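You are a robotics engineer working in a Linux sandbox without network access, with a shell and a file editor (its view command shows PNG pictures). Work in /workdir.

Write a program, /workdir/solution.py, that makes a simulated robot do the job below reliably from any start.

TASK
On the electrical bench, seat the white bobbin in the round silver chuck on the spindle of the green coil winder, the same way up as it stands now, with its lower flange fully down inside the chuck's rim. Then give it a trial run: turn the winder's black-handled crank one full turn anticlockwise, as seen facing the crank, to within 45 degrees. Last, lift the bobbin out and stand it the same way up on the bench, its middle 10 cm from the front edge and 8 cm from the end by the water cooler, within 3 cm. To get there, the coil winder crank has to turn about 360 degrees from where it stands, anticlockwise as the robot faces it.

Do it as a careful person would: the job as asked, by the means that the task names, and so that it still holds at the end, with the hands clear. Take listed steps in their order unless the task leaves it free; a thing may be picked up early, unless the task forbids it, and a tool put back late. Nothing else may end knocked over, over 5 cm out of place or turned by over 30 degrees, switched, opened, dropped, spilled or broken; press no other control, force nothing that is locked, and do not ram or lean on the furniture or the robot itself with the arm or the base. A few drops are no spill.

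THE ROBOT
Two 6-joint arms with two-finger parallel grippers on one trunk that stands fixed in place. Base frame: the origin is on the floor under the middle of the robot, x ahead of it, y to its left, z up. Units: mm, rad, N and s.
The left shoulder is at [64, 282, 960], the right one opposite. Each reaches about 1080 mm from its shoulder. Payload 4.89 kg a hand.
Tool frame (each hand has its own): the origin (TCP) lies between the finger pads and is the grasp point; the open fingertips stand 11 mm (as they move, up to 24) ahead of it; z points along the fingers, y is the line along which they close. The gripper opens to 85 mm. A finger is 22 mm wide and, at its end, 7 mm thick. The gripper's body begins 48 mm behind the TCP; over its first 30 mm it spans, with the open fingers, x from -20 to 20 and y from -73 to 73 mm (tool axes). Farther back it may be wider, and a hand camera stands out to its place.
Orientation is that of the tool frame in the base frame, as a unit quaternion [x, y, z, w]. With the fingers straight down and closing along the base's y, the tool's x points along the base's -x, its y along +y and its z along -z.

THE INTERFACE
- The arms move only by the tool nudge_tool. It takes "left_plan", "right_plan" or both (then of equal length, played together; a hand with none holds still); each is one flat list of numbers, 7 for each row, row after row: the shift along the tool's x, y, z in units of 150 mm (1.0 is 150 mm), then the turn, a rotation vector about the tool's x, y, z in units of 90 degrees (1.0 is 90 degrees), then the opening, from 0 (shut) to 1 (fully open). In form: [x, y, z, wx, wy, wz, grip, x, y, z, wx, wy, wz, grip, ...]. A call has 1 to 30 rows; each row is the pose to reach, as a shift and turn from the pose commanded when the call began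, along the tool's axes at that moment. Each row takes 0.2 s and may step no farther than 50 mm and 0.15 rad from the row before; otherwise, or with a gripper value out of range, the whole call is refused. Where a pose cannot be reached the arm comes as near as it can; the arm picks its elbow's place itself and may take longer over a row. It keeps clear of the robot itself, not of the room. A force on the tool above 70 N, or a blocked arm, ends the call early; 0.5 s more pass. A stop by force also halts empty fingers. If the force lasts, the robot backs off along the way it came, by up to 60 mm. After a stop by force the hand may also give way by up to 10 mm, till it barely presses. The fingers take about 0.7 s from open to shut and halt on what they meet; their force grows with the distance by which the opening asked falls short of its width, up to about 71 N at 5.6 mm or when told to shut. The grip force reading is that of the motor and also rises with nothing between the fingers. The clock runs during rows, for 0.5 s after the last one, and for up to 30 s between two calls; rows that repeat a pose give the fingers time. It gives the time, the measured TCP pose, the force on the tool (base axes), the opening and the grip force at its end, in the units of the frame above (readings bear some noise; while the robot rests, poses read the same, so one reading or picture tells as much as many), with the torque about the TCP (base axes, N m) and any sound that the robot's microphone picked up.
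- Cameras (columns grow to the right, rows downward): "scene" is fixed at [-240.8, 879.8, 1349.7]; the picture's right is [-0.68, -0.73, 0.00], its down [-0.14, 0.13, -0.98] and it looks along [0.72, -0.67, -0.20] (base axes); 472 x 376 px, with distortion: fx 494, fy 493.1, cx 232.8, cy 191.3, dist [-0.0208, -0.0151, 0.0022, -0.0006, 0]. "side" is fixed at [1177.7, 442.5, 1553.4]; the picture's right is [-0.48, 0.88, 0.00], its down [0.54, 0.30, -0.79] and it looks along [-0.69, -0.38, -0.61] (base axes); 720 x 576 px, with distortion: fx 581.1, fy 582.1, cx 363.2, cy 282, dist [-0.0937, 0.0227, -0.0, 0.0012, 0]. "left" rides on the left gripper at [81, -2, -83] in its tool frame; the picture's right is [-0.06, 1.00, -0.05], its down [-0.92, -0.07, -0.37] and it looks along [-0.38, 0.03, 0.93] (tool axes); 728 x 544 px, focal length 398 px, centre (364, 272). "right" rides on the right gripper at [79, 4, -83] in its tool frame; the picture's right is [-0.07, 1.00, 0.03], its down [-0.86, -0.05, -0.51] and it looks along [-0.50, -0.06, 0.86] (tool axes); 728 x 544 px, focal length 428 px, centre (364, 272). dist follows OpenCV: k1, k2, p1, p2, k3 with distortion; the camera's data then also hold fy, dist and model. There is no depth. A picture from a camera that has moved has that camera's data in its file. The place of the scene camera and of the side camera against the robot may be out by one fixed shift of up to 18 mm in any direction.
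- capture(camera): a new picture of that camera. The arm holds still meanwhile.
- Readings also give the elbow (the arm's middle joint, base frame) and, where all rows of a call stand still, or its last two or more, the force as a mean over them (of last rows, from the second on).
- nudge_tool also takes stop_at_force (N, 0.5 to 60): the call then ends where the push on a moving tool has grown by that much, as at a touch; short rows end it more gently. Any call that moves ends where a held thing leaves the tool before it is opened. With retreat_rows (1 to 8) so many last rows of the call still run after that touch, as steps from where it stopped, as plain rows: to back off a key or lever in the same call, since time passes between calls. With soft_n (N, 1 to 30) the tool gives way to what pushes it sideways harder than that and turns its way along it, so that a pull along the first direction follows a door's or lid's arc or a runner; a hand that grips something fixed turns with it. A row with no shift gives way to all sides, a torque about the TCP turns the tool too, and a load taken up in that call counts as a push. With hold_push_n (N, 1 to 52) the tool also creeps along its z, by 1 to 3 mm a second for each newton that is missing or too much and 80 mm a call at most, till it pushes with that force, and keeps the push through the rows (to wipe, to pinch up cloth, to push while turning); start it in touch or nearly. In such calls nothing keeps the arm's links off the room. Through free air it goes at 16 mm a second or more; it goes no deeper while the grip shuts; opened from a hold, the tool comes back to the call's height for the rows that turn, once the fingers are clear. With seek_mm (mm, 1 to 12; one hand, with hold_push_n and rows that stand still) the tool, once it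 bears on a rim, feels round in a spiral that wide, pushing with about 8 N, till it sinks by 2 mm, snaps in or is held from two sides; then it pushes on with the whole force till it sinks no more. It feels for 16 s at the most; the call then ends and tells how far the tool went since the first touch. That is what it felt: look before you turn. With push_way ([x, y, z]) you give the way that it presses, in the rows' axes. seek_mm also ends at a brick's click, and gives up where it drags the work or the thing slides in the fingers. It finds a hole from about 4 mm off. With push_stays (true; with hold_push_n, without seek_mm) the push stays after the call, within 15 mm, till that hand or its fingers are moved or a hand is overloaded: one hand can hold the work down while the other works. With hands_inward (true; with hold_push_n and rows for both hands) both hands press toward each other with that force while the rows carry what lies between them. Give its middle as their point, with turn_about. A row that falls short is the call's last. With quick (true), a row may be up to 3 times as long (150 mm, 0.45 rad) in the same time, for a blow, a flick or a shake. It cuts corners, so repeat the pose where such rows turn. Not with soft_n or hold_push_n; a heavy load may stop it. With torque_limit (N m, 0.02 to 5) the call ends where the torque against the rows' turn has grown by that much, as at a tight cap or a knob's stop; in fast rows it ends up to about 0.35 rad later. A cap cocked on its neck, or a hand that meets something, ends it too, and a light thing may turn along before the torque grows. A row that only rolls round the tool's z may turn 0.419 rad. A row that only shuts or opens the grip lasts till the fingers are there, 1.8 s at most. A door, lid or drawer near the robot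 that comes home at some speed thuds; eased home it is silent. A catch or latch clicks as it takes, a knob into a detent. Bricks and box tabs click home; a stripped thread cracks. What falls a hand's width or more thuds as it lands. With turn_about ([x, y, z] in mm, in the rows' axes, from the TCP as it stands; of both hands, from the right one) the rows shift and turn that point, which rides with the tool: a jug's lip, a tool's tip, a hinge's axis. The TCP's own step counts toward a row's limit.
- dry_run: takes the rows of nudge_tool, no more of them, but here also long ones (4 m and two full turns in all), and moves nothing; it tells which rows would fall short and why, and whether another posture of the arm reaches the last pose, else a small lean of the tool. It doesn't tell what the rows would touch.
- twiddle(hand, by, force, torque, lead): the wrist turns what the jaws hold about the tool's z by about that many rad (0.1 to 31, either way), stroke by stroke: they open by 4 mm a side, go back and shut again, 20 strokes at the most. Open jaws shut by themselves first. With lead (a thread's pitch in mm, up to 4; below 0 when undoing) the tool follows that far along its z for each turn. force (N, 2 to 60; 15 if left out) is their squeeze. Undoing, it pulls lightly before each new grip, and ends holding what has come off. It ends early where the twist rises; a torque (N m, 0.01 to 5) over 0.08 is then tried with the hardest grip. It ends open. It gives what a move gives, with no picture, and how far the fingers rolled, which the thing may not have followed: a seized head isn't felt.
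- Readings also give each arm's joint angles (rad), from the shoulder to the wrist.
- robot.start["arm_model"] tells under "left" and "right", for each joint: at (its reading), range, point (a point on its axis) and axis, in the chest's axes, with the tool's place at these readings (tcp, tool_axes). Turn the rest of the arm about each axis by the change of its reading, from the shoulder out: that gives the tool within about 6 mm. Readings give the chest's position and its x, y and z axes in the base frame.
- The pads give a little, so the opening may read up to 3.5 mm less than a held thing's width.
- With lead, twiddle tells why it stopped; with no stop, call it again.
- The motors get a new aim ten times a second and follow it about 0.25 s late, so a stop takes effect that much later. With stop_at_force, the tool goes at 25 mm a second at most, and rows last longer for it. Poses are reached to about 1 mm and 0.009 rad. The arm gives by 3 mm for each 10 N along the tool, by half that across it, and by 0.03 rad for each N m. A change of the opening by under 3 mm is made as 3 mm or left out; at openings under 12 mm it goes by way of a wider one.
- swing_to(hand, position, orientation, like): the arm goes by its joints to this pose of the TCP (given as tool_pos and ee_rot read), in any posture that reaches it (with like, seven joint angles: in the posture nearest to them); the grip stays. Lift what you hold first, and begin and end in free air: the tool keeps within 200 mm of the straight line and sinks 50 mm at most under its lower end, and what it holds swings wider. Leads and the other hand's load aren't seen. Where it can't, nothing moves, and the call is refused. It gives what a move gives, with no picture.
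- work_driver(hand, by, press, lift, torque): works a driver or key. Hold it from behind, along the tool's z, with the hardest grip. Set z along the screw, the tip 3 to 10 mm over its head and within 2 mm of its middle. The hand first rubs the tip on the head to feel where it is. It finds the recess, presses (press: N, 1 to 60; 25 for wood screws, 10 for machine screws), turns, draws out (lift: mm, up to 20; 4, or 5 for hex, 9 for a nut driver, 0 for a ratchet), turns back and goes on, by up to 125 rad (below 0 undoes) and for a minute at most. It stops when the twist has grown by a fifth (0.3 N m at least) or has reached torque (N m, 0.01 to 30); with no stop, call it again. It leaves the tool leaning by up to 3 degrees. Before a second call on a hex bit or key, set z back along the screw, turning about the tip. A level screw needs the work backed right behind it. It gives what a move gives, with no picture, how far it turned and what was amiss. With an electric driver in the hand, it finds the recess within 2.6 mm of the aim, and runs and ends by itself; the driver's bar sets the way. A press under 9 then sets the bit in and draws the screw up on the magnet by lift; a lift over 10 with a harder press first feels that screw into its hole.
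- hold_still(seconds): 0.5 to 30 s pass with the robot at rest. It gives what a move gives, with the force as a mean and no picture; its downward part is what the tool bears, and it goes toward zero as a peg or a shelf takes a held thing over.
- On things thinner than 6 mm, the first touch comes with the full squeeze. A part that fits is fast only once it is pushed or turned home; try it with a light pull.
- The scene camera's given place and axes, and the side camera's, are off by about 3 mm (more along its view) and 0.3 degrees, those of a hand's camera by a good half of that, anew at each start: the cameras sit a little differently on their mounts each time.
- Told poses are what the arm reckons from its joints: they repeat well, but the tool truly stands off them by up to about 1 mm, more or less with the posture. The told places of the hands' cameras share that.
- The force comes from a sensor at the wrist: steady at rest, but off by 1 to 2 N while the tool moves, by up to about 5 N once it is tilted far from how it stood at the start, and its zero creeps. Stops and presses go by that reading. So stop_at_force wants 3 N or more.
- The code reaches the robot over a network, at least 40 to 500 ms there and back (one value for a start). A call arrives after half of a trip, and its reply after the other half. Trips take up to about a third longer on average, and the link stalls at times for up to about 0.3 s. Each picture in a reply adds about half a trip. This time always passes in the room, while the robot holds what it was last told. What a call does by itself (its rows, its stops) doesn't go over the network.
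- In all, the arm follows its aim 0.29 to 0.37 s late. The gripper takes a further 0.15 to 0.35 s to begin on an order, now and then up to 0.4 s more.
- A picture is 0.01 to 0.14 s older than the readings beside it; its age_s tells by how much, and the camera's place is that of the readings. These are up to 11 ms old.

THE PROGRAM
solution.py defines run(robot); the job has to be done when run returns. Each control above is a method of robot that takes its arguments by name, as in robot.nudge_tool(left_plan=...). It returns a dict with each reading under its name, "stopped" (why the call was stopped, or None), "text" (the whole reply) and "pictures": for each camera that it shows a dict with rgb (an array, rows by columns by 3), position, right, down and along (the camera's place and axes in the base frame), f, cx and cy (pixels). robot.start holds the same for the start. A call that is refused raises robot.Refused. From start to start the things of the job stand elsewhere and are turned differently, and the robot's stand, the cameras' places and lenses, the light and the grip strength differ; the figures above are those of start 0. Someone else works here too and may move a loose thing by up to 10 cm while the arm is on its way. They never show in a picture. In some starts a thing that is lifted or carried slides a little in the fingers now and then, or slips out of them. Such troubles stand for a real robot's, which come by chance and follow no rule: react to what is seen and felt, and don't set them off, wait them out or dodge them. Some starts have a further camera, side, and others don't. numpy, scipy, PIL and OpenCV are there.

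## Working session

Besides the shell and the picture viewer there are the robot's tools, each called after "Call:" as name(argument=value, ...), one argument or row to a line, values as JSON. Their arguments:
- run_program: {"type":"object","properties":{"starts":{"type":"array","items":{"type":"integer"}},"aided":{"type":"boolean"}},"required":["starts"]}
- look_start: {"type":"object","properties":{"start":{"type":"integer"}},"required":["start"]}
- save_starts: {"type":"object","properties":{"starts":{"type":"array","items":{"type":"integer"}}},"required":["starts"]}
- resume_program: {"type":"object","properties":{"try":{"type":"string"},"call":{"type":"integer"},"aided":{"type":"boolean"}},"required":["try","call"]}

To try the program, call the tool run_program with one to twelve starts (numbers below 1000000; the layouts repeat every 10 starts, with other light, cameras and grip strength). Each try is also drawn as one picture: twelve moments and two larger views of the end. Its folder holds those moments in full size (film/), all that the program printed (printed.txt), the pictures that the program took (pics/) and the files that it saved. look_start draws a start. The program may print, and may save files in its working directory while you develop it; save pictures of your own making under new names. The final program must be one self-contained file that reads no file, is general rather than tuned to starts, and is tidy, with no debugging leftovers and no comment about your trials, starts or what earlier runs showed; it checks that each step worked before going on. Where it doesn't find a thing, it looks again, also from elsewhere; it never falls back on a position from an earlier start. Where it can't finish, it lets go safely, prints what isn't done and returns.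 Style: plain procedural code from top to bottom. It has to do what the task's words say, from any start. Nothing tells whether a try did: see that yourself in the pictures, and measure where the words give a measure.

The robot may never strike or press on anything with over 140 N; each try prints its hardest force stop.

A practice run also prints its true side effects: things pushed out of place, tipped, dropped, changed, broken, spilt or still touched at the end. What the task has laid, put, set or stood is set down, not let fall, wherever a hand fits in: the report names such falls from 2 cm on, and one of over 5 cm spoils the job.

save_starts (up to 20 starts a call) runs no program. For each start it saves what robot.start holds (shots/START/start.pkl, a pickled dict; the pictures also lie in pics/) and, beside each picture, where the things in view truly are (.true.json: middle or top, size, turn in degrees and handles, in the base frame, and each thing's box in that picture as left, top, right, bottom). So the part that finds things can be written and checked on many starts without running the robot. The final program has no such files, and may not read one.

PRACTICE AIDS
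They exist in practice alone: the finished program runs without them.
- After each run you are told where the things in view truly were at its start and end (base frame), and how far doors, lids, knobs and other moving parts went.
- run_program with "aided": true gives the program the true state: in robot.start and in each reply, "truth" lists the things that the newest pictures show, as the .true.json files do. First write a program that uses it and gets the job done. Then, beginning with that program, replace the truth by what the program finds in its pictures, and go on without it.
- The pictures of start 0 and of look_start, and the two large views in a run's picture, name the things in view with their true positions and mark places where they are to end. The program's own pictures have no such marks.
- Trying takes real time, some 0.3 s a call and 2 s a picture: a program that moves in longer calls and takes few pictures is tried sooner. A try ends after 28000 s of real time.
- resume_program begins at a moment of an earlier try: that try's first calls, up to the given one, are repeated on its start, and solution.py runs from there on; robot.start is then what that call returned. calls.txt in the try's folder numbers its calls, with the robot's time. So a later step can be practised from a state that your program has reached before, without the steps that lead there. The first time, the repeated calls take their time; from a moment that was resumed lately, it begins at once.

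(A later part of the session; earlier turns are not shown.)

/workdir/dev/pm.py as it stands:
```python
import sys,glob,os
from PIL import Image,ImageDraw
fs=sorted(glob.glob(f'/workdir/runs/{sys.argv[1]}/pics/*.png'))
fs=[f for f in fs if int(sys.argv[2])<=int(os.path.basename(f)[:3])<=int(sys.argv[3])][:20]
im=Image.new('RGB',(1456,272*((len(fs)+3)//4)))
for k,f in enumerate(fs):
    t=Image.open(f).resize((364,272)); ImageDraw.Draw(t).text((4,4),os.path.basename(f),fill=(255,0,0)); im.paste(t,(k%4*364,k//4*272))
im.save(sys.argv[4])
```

View /tmp/seat.png

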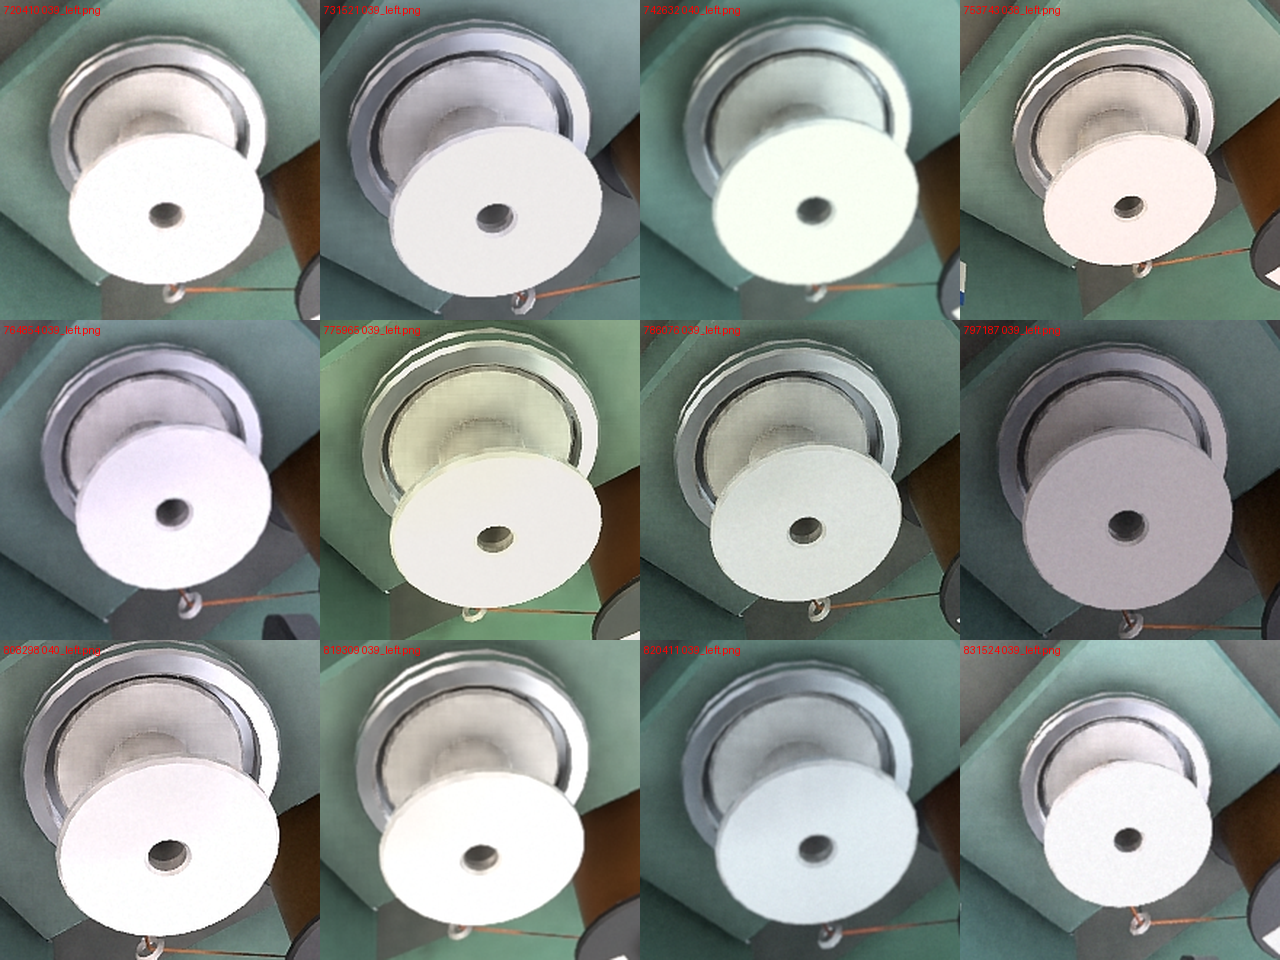

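```bash
cd /workdir/runs; for d in 038_*; do echo $d $(wc -l < $d/calls.txt) $(ls $d/pics/*.png | wc -l); done; ls 038_start742632 038_start742632/pics | head -100; cat 038_start742632/calls.txt | cut -c1-200; cat /workdir/dev/seatm.py
```

```text
038_start720410 103 31
038_start731521 103 31
038_start742632 129 41
038_start753743 103 31
038_start764854 103 31
038_start775965 103 31
038_start786076 103 31
038_start797187 103 31
038_start808298 103 31
038_start819309 103 31
038_start820411 103 31
038_start831524 116 36
038_start742632:
calls.txt
film
film.png
pics
printed.txt
solution.py

038_start742632/pics:
000_left.json
000_left.png
000_right.json
000_right.png
000_scene.json
000_scene.png
000_side.json
000_side.png
004_left.json
004_left.png
005_right.json
005_right.png
009_left.json
009_left.png
012_left.json
012_left.png
014_left.json
014_left.png
017_left.json
017_left.png
019_left.json
019_left.png
021_left.json
021_left.png
024_left.json
024_left.png
028_left.json
028_left.png
031_left.json
031_left.png
037_left.json
037_left.png
040_left.json
040_left.png
044_left.json
044_left.png
045_right.json
045_right.png
097_left.json
097_left.png
098_right.json
098_right.png
102_left.json
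102_left.png
104_left.json
104_left.png
106_left.json
106_left.png
108_left.json
108_left.png
114_left.json
114_left.png
118_right.json
118_right.png
120_right.json
120_right.png
122_right.json
122_right.png
125_right.json
125_right.png
130_right.json
130_right.png
133_right.json
133_right.png
135_right.json
135_right.png
137_right.json
137_right.png
139_right.json
139_right.png
143_right.json
143_right.png
145_right.json
145_right.png
150_right.json
150_right.png
153_right.json
153_right.png
156_left.json
156_left.png
157_right.json
157_right.png
1 2.7 s nudge_tool
2 5.5 s nudge_tool
3 5.7 s capture
4 6.1 s capture
5 12.4 s nudge_tool
6 16.4 s nudge_tool
7 16.7 s capture
8 18.6 s nudge_tool
9 18.9 s capture
10 20.9 s nudge_tool
11 21.4 s capture
12 24.6 s nudge_tool
13 25.0 s capture
14 26.9 s nudge_tool
15 27.3 s capture
16 29.4 s nudge_tool
17 29.7 s capture
18 32.6 s nudge_tool
19 32.8 s capture
20 35.4 s nudge_tool
21 39.4 s nudge_tool
22 39.7 s capture
23 42.0 s nudge_tool
24 42.2 s capture
25 45.5 s nudge_tool
26 48.0 s nudge_tool
27 50.3 s nudge_tool
28 52.0 s nudge_tool
29 52.2 s capture
30 54.2 s nudge_tool
31 54.5 s capture
32 58.7 s nudge_tool
33 61.6 s nudge_tool
34 61.9 s capture
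35 62.3 s capture
36 65.5 s nudge_tool
37 68.8 s nudge_tool
38 71.8 s nudge_tool
39 76.9 s nudge_tool
40 79.5 s nudge_tool
41 82.0 s nudge_tool
42 84.6 s nudge_tool
43 87.1 s nudge_tool
44 88.7 s nudge_tool
45 91.8 s nudge_tool
46 97.0 s nudge_tool
47 99.3 s nudge_tool
48 101.8 s nudge_tool
49 104.3 s nudge_tool
50 105.9 s nudge_tool
51 108.2 s nudge_tool
52 113.3 s nudge_tool
53 115.7 s nudge_tool
54 118.2 s nudge_tool
55 120.8 s nudge_tool
56 122.4 s nudge_tool
57 124.8 s nudge_tool
58 130.0 s nudge_tool
59 132.6 s nudge_tool
60 135.1 s nudge_tool
61 137.6 s nudge_tool
62 139.1 s nudge_tool
63 142.0 s nudge_tool
64 147.1 s nudge_tool
65 149.7 s nudge_tool
66 152.2 s nudge_tool
67 154.7 s nudge_tool
68 157.3 s nudge_tool
69 158.8 s nudge_tool
70 161.6 s nudge_tool
71 163.7 s nudge_tool
72 167.1 s nudge_tool
73 170.1 s nudge_tool
74 170.3 s capture
75 170.7 s capture
76 174.2 s nudge_tool
77 178.2 s nudge_tool
78 178.5 s capture
79 180.4 s nudge_tool
80 180.6 s capture
81 183.0 s nudge_tool
82 183.2 s capture
83 186.1 s nudge_tool
84 186.4 s capture
85 189.3 s nudge_tool
86 194.0 s nudge_tool
87 196.6 s nudge_tool
88 198.9 s nudge_tool
89 199.2 s capture
90 204.3 s nudge_tool
91 209.1 s nudge_tool
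92 209.4 s capture
93 211.3 s nudge_tool
94 211.6 s capture
95 213.7 s nudge_tool
96 214.0 s capture
97 216.9 s nudge_tool
98 217.3 s capture
99 220.2 s nudge_tool
100 222.3 s nudge_tool
101 224.9 s nudge_tool
102 227.2 s nudge_tool
103 227.4 s capture
104 230.1 s nudge_tool
105 230.4 s capture
106 232.3 s nudge_tool
107 232.6 s capture
108 234.9 s nudge_tool
109 235.1 s capture
110 238.1 s nudge_tool
111 238.3 s capture
112 241.1 s nudge_tool
113 246.0 s nudge_tool
114 246.3 s capture
115 248.4 s nudge_tool
116 248.7 s capture
117 251.6 s nudge_tool
118 254.0 s nudge_tool
119 256.3 s nudge_tool
120 257.9 s nudge_tool
121 258.2 s capture
122 260.1 s nudge_tool
123 260.4 s capture
124 264.2 s nudge_tool
125 267.2 s nudge_tool
126 267.4 s capture
127 267.9 s capture
128 271.0 s nudge_tool
129 274.0 s nudge_tool
import sys,glob,json,os,numpy as np
from PIL import Image,ImageDraw
CH={0:(814,151,958),1:(762,-44,855),2:(837,83,946),3:(950,101,832),4:(828,101,855),5:(818,-51,943),6:(839,33,872),7:(807,141,872),8:(829,36,951),9:(840,-70,934)}
ds=sorted(glob.glob('../runs/'+sys.argv[1])); W=320
im=Image.new('RGB',(4*W,W*((len(ds)+3)//4)))
for k,d in enumerate(ds):
    n=int(d.split('start')[1]); fs=sorted(glob.glob(d+'/pics/*.png'))[4:]
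    num=[int(os.path.basename(f)[:3]) for f in fs]
    i=int(np.argmax(np.diff(num)))-2
    f=fs[i]; c=json.load(open(f[:-3]+'json'))
    p=np.array(CH[n%10],float)+[0,0,15]-c['position']; z=p@c['along']
    u,v=c['cx']+c['f']*(p@c['right'])/z,c['cy']+c['f']*(p@c['down'])/z
    t=Image.open(f).crop((int(u-110),int(v-110),int(u+110),int(v+110))).resize((W,W),Image.LANCZOS)
    ImageDraw.Draw(t).text((4,4),f'{n} {os.path.basename(f)}',fill=(255,0,0)); im.paste(t,(k%4*W,k//4*W))
im.save('/tmp/seat.png')
```

```bash
cd /workdir/dev; python pm.py 038_start742632 9 45 /tmp/a.png; python pm.py 038_start742632 100 160 /tmp/b.png; ls ../runs/038_start831524/pics/*.png | xargs -n1 basename | tr '\n' ' '; python pm.py 038_start831524 90 160 /tmp/c.png
```

```text
000_left.png 000_right.png 000_scene.png 000_side.png 004_left.png 005_right.png 009_left.png 012_left.png 014_left.png 016_left.png 019_left.png 021_left.png 023_left.png 028_left.png 030_left.png 037_left.png 039_left.png 043_left.png 044_right.png 096_left.png 097_right.png 101_left.png 103_left.png 105_left.png 108_left.png 114_left.png 118_right.png 120_right.png 122_right.png 124_right.png 128_right.png 130_right.png 136_right.png 138_right.png 141_left.png 142_right.png 
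```

View /tmp/a.png

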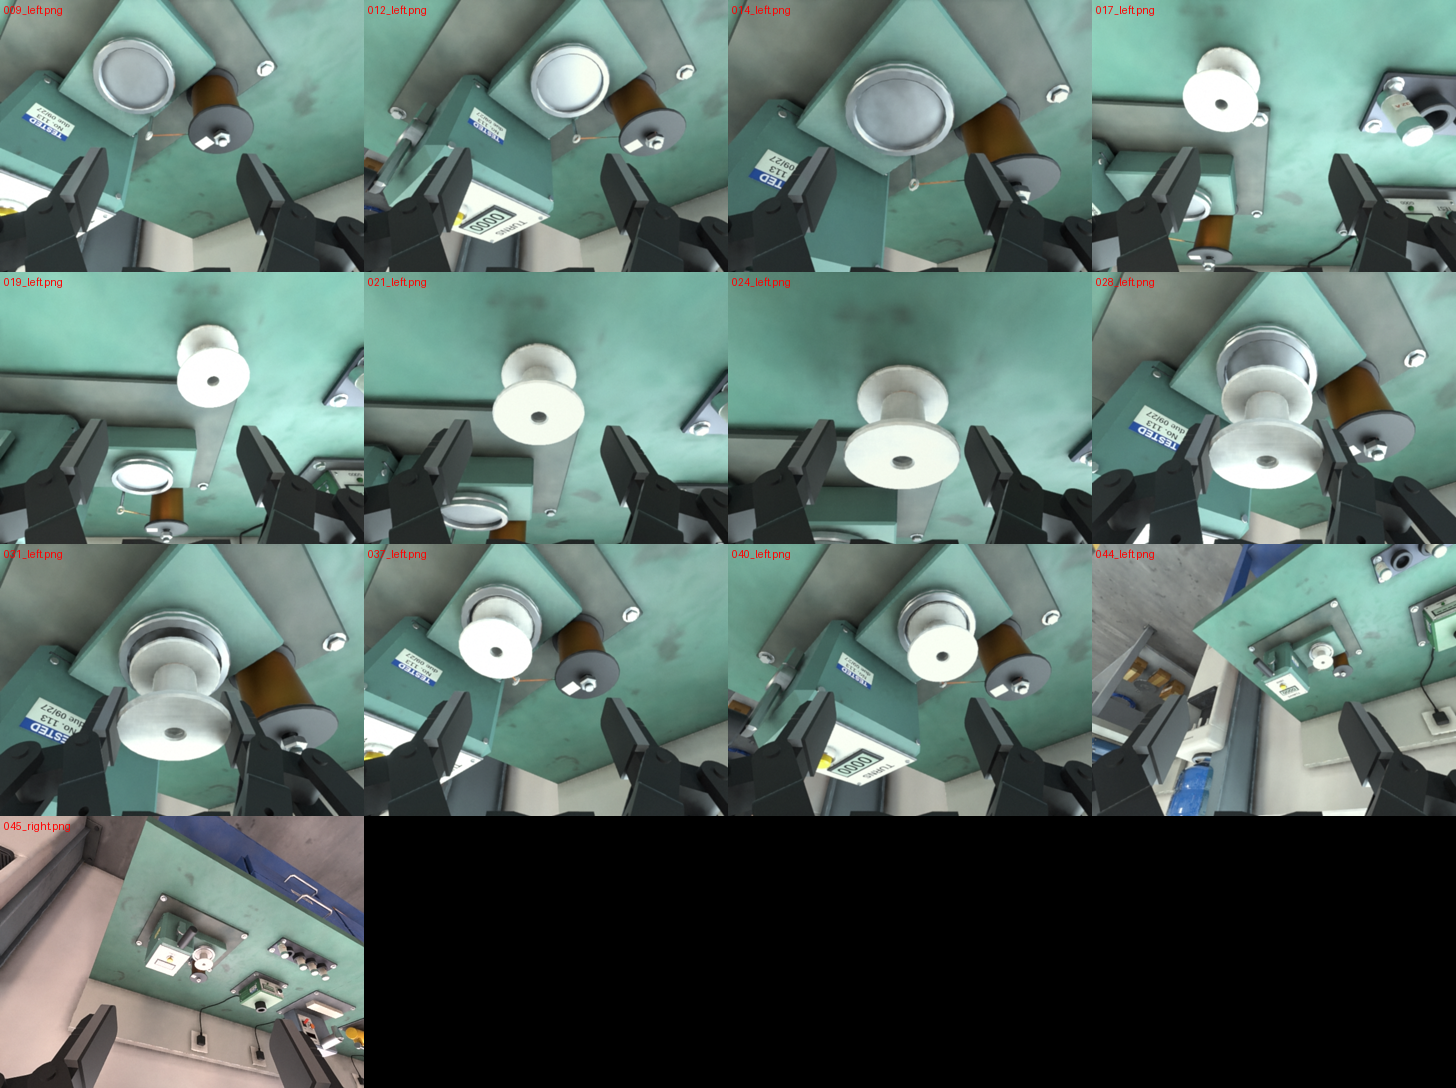

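View /tmp/b.png

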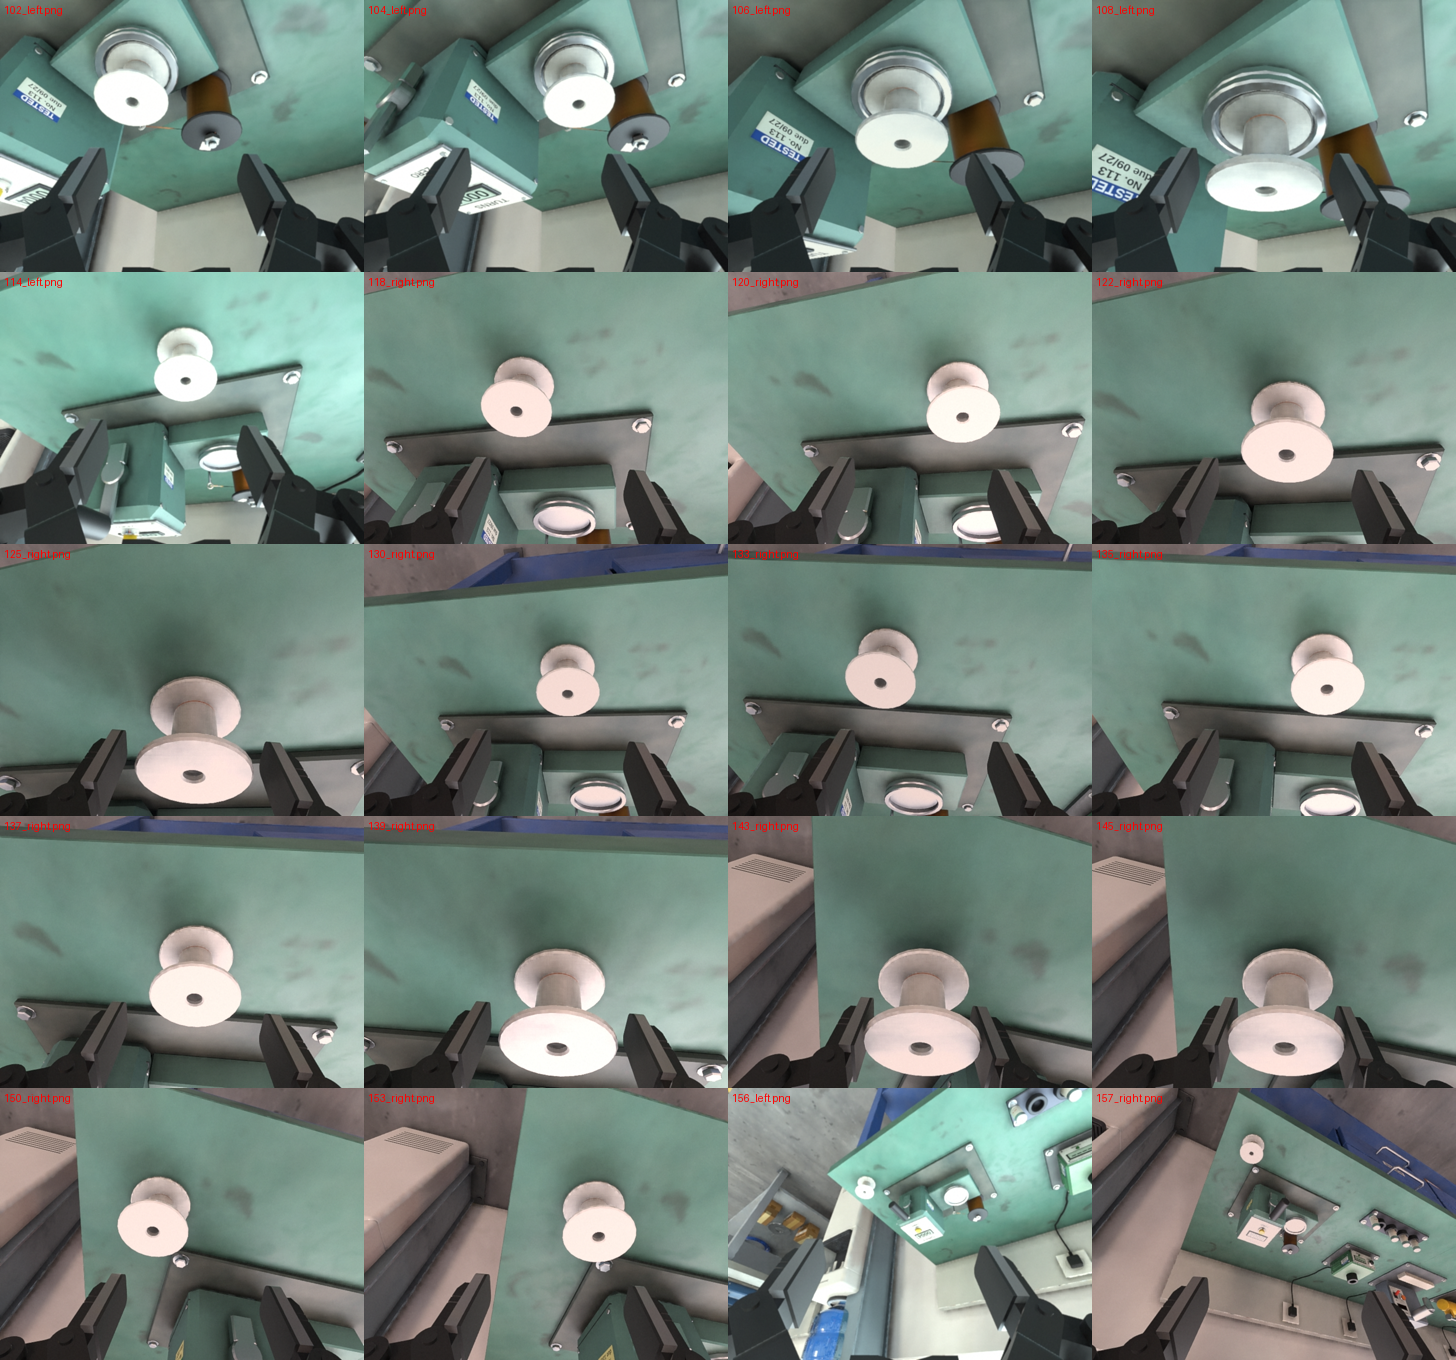

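View /tmp/c.png

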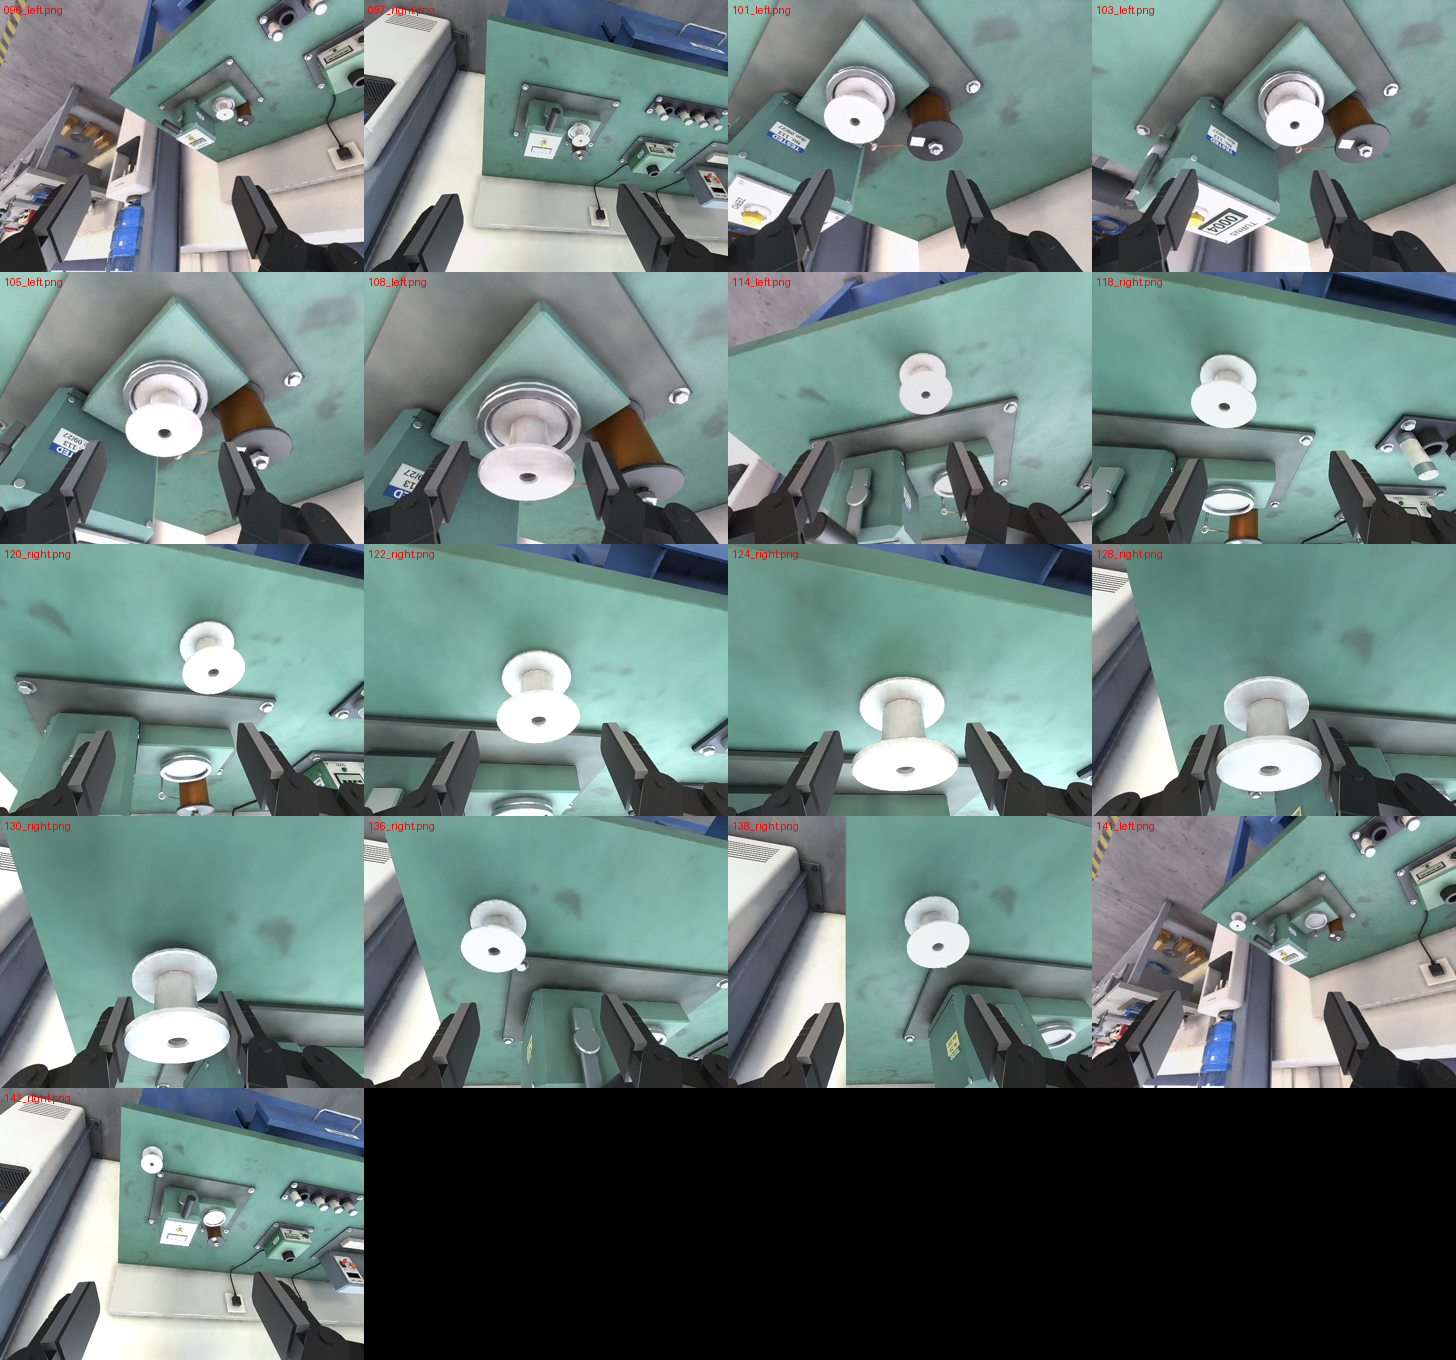

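```bash
cd /workdir; grep -n "^def " solution.py | tail -40; sed -n '/^def carry/,/^def /p' solution.py; sed -n '/^def run/,$p' solution.py; cat runs/038_start742632/printed.txt runs/038_start831524/printed.txt
```

```text
632:def spot_winder(pictures):
657:def handle_outline(winder, angle, picture):
666:def spot_crank(pictures, winder):
680:def spot_chuck(pictures, winder):
694:def spot_corner(pictures, winder):
708:def spot_clutter(pictures, winder, corner):
725:def as_bobbin(values):
729:def bobbin_outline(bobbin, picture, in_chuck):
752:def fit_bobbin(pictures, guess, spread, reaches=(22, 13, 8, 5, 3, 2.5)):
765:def ground_under(points):
775:def spot_standing(picture):
797:def spot_fallen(picture):
816:def overlook(robot, target, offset=(0.0, 0.0, 0.0)):
825:def look_from(robot, hand, poses):
833:def find_bobbin(robot, pictures):
850:def survey(robot):
874:def measure_bobbin(robot, hand, axes):
889:def still_there(picture):
894:def measure_chuck(robot, hand, axes):
908:def holding(hand):
912:def let_go(robot, hand):
919:def pick_up(robot, hand, axes):
938:def measure_held(robot, hand):
951:def held_pose(foot, axes):
957:def carry(robot, hand, path):
965:def lower(robot, hand, pose, depth):
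970:def set_down(robot, hand, target, axes):
986:def put_bobbin(robot, plan, target):
999:def start_carry(robot, target):
1005:def right_bobbin(robot):
1018:def held_angle(hand, near):
1026:def push_crank(robot, hand, lean, stroke):
1052:def on_crank(hand):
1056:def wind(robot, goal):
1078:def check_crank(robot):
1095:def seat_bobbin(robot):
1118:def turn_crank(robot):
1133:def stand_bobbin(robot):
1149:def clear_hands(robot):
1163:def run(robot):
def carry_path(plan, target, pose_of):
    """A low and short path on which the bobbin gets to just over the target, and the room that it lacks."""
    winder, source, (hand, here, there) = state["winder"], state["bobbin"]["foot"], plan
    routes = [[source, target]]
    for lane in (-80, -100, -115, -130):
        first, second = to_base(winder, [[min(lane, x), y, 0] for x, y, _ in to_winder(winder, [source, target])])
        routes += [[source, first, target], [source, second, target], [source, first, second, target]]
    spin, paths = Rotation.from_matrix(here.T @ there).as_rotvec(), []
    for route in routes:
        feet = np.vstack(list(map(skimming, route, route[1:])))
        strides = np.linalg.norm(np.diff(feet[:, :2], axis=0, prepend=feet[:1, :2]), axis=1) + 0.01
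        path = [pose_of(foot, here @ turn(spin * part)) for foot, part in zip(feet, strides.cumsum() / strides.sum())]
        paths.append((strides @ (feet[:, 2] - winder["origin"][2]) ** 2, path))
    paths.sort(key=lambda entry: entry[0])
    return roomiest(hand, [path for height, path in paths if height < 2.5 * paths[0][0]], 2 * state["radius"], 12)


def plan_carry(target):
def carry(robot, hand, path):
    """Carries the bobbin along a path. False if it is lost."""
    stopped = move(robot, hand, path, 20)
    if stopped and holding(hand):
        raise RuntimeError(f"the carried bobbin was held up ({stopped})")
    return not stopped


def lower(robot, hand, pose, depth):
def run(robot):
    state.clear()
    state.update(robot.start)
    between = (tool_pose("left")[0] + tool_pose("right")[0]) / 2
    state.update(arms={hand: measure_arm(robot.start, hand) for hand in HANDS}, carrier=None, lead=0.0,
                 opening=dict.fromkeys(HANDS, FULL_OPENING), lookout=np.array([400.0, between[1], between[2] + 190]))
    to_do = [(survey, "find the winder and the bobbin"), (seat_bobbin, "seat the bobbin in the chuck"),
             (turn_crank, "turn the crank"), (stand_bobbin, "stand the bobbin on the bench"),
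             (turn_crank, "see that the crank has stayed at one turn")]
    try:
        while to_do:
            to_do[0][0](robot)
            to_do.pop(0)
    except (RuntimeError, robot.Refused) as trouble:
        print(f"Not done: {'; '.join(words for _, words in to_do)}. Reason: {trouble}")
    try:
        clear_hands(robot)
    except (RuntimeError, robot.Refused) as trouble:
        print(f"The hands may not be clear: {trouble}")
```

View /workdir/runs/038_start742632/film.png

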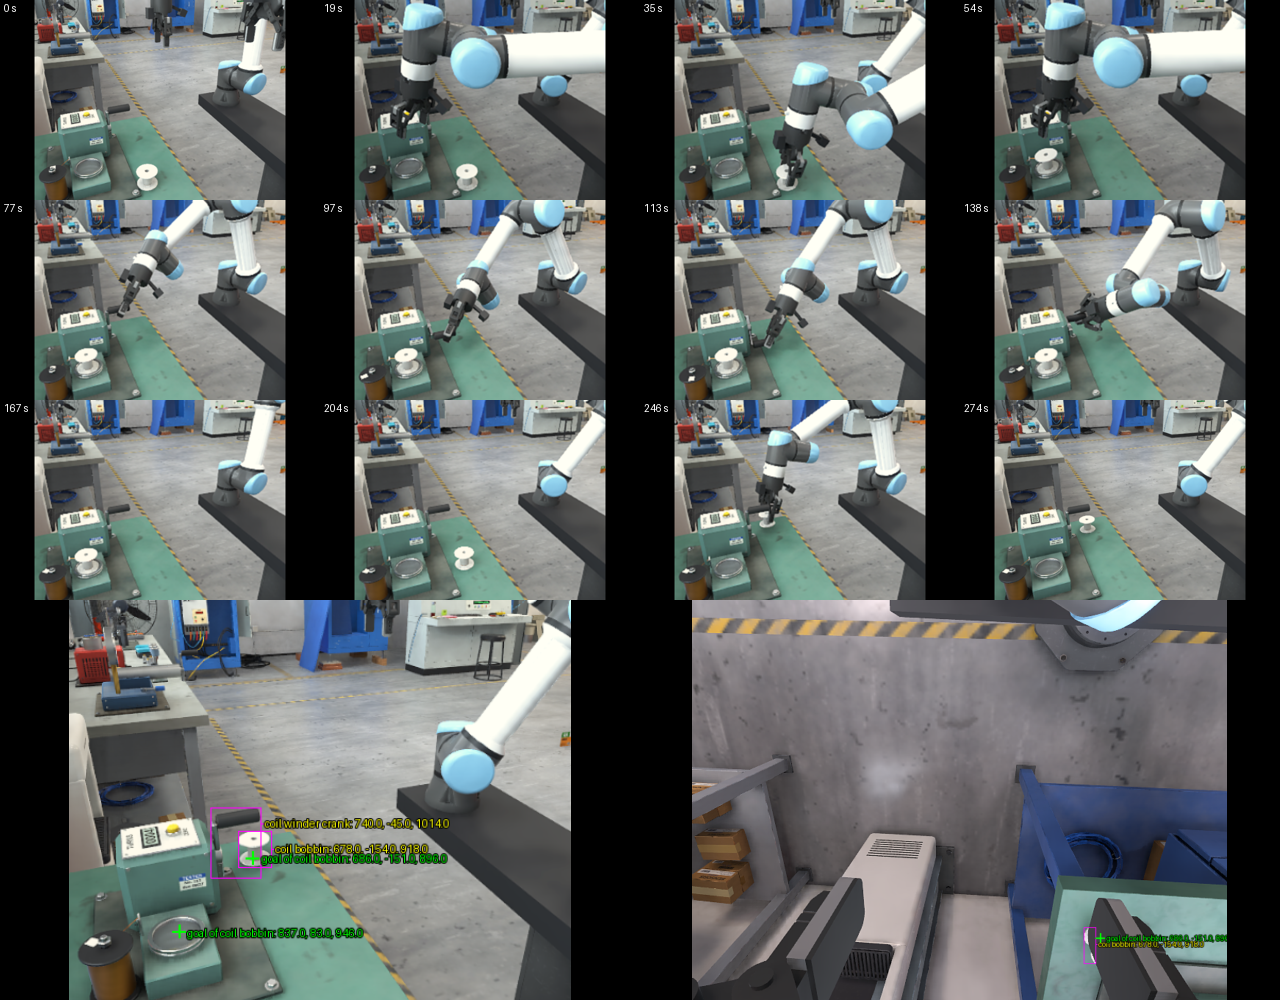

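```bash
cd /workdir; sed -n '908,1016p;1095,1160p' solution.py; python -m py_compile solution.py && echo compiles; grep -nE "open\(|truth|pickle|imwrite|\.save\(" solution.py
```

```text
def holding(hand):
    return state[hand + "_gripper_force"] > 2 and abs(state[hand + "_gripper_width"] - 2 * state["radius"]) < 6


def let_go(robot, hand):
    """Opens the fingers where they are and draws the hand back."""
    set_opening(robot, hand, round_bobbin())
    state["carrier"] = None
    move(robot, hand, [backed_off(tool_pose(hand), 70)], 15)


def pick_up(robot, hand, axes):
    """Closes in on the bobbin, checking at each stage that it is still there, and grips its upper flange."""
    if not measure_bobbin(robot, hand, axes):
        return False
    bobbin = state["bobbin"]
    grip = grip_pose(bobbin["foot"], axes, bobbin["axis"])
    if not still_there(*look_from(robot, hand, [backed_off(grip, 35)])):
        return False
    if move(robot, hand, [grip], 10, stop_at_force=10) or not still_there(look(robot, hand)):
        return False
    for squeeze in (4.0, 7.5, 11.0):
        set_opening(robot, hand, 2 * state["radius"] - squeeze)
        if state[hand + "_gripper_force"] > GRIP_FORCE:
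            break
    position, now = tool_pose(hand)
    state.update(carrier=hand, in_hand=(now.T @ (bobbin["foot"] - position), now.T @ bobbin["axis"]))
    return holding(hand)


def measure_held(robot, hand):
    """Sees how the bobbin sits in the fingers now, as it may have slid. False if it is not there."""
    position, axes = tool_pose(hand)
    foot, axis = state["in_hand"]
    picture = look(robot, hand)
    guesses = [{"foot": position + axes @ (foot + [across, 0, along]), "axis": axes @ axis}
               for along in (0, 11, 22) for across in (0, 12, -12)]
    bobbin, share = best_fit(fit_bobbin([picture], guess, (6, 6, 0.15, 0.05, 1)) for guess in guesses)
    state["bobbin"] = bobbin if share > 0.55 else guesses[0]
    state["in_hand"] = axes.T @ (state["bobbin"]["foot"] - position), axes.T @ state["bobbin"]["axis"]
    return holding(hand)


def held_pose(foot, axes):
    """The tool pose near these axes in which the held bobbin is upright on this foot."""
    axes = turn_between(axes @ state["in_hand"][1], UP) @ axes
    return foot - axes @ state["in_hand"][0], axes


def carry(robot, hand, path):
    """Carries the bobbin along a path. False if it is lost."""
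    stopped = move(robot, hand, path, 20)
    if stopped and holding(hand):
        raise RuntimeError(f"the carried bobbin was held up ({stopped})")
    return not stopped


def lower(robot, hand, pose, depth):
    """Lowers the tool through this pose, and so much farther, until what it holds touches down."""
    return move(robot, hand, [pose, (pose[0] - UP * depth, pose[1])], 2, stop_at_force=5)


def set_down(robot, hand, target, axes):
    """Lines the bobbin up over the target by sight and lowers it until it touches. False if it is lost."""
    for _ in range(4):
        if not measure_held(robot, hand):
            return False
        pose = held_pose(target + UP * HOVER, axes)
        if np.linalg.norm(pose[0] - tool_pose(hand)[0]) < 2 and tilt_of(state["bobbin"]) < LEVEL:
            break
        move(robot, hand, [pose], 10)
    stopped = lower(robot, hand, pose, HOVER + 22)
    state["bobbin"] = {"foot": target, "axis": UP}
    if holding(hand) and not stopped:
        raise RuntimeError("the bobbin did not touch down where it should")
    return holding(hand)


def put_bobbin(robot, plan, target):
    """One attempt to bring the bobbin to a place. Afterwards it is looked at again, wherever it is."""
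    hand, here, there = plan
    placed = (pick_up(robot, hand, here)
              and carry(robot, hand, carry_path((hand, tool_pose(hand)[1], there), target, held_pose)[0])
              and set_down(robot, hand, target, there))
    let_go(robot, hand)
    if placed and measure_bobbin(robot, hand, there):
        return True
    find_bobbin(robot, [look(robot, hand)])
    return False


def start_carry(robot, target):
    plan = plan_carry(target)
    ready_hand(robot, plan[0])
    return plan


def right_bobbin(robot):
    """One attempt to stand the fallen bobbin back on its foot."""
    print("The bobbin has fallen over. Its ends look alike, so its way up is judged from where it lies.")
    hand, path = plan_righting()
    ready_hand(robot, hand)
    if pick_up(robot, hand, turn_between(state["bobbin"]["axis"], UP) @ path[0][1]) and carry(robot, hand, path[1:]):
        lower(robot, hand, path[-1], CLEARANCE)
    let_go(robot, hand)
    find_bobbin(robot, [look(robot, hand)])


# ---------------------------------------------------------------- working the crank
def seat_bobbin(robot):
    chuck = plan = None
    for _ in range(ATTEMPTS):
        if has_fallen(state["bobbin"]):
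            right_bobbin(robot)
            continue
        if chuck is None or np.linalg.norm(state["bobbin"]["foot"] - chuck) > 70:
            plan = start_carry(robot, to_base(state["winder"], CHUCK))
            chuck = measure_chuck(robot, plan[0], plan[2])
        else:
            plan = (plan[0], plan[2], plan[2])
            ready_hand(robot, plan[0])
        if put_bobbin(robot, plan, chuck):
            bobbin = state["bobbin"]
            off = bobbin["foot"] - chuck
            if tilt_of(bobbin) > LEVEL:
                # A bobbin that has caught on the rim leans toward the chuck's true middle.
                chuck = chuck + 1.5 * unit(bobbin["axis"] * [1, 1, 0])
            elif np.hypot(*off[:2]) < 6 and off[2] < 10:
                return
    raise RuntimeError("the bobbin would not go down into the chuck")


def turn_crank(robot):
    """Looks at the crank and winds it on, until it stands one turn from where it stood at first."""
    winder, before = state["winder"], -np.inf
    for _ in range(ATTEMPTS):
        check_crank(robot)
        goal = state.setdefault("crank_goal", winder["crank"] + 2 * np.pi)
        if abs(goal - winder["crank"]) < np.radians(25):
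            return
        if winder["crank"] - before < np.radians(5) and state["lead"] >= LONGEST_LEAD:
            break
        before = winder["crank"]
        wind(robot, goal)
    raise RuntimeError(f"the crank stands {np.degrees(abs(goal - winder['crank'])):.0f} degrees off one turn")


def stand_bobbin(robot):
    winder = state["winder"]
    place = np.array([*(state["corner"] + np.array([FROM_FRONT, FROM_END]) / winder["scale"]), 0.0])
    from_plate = (place - np.clip(place, *PLATE)) * winder["scale"]
    give_way = np.clip(state["radius"] + 12 - np.linalg.norm(from_plate), 0, 15)
    target = to_base(winder, place + unit(from_plate) * give_way / winder["scale"])
    for _ in range(ATTEMPTS):
        if has_fallen(state["bobbin"]):
            right_bobbin(robot)
        elif put_bobbin(robot, start_carry(robot, target), target):
            off = state["bobbin"]["foot"] - to_base(winder, place)
            if tilt_of(state["bobbin"]) < LEVEL and np.hypot(*off[:2]) < 22:
                return
    raise RuntimeError("the bobbin could not be stood in its place")


def clear_hands(robot):
    """Sets down what is still held, and takes both hands away from the bench."""
    hand = state["carrier"]
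    if hand:
        if holding(hand):
            lower(robot, hand, tool_pose(hand), tool_pose(hand)[0][2] - state["winder"]["origin"][2] - 25)
        let_go(robot, hand)
    if "winder" in state:
        for hand in sorted(HANDS, key=lambda name: tool_pose(name)[0][2]):
            if state["opening"][hand] == 0:
                set_opening(robot, hand, 40)
            travel(robot, hand, rest_pose(hand))
compiles
```

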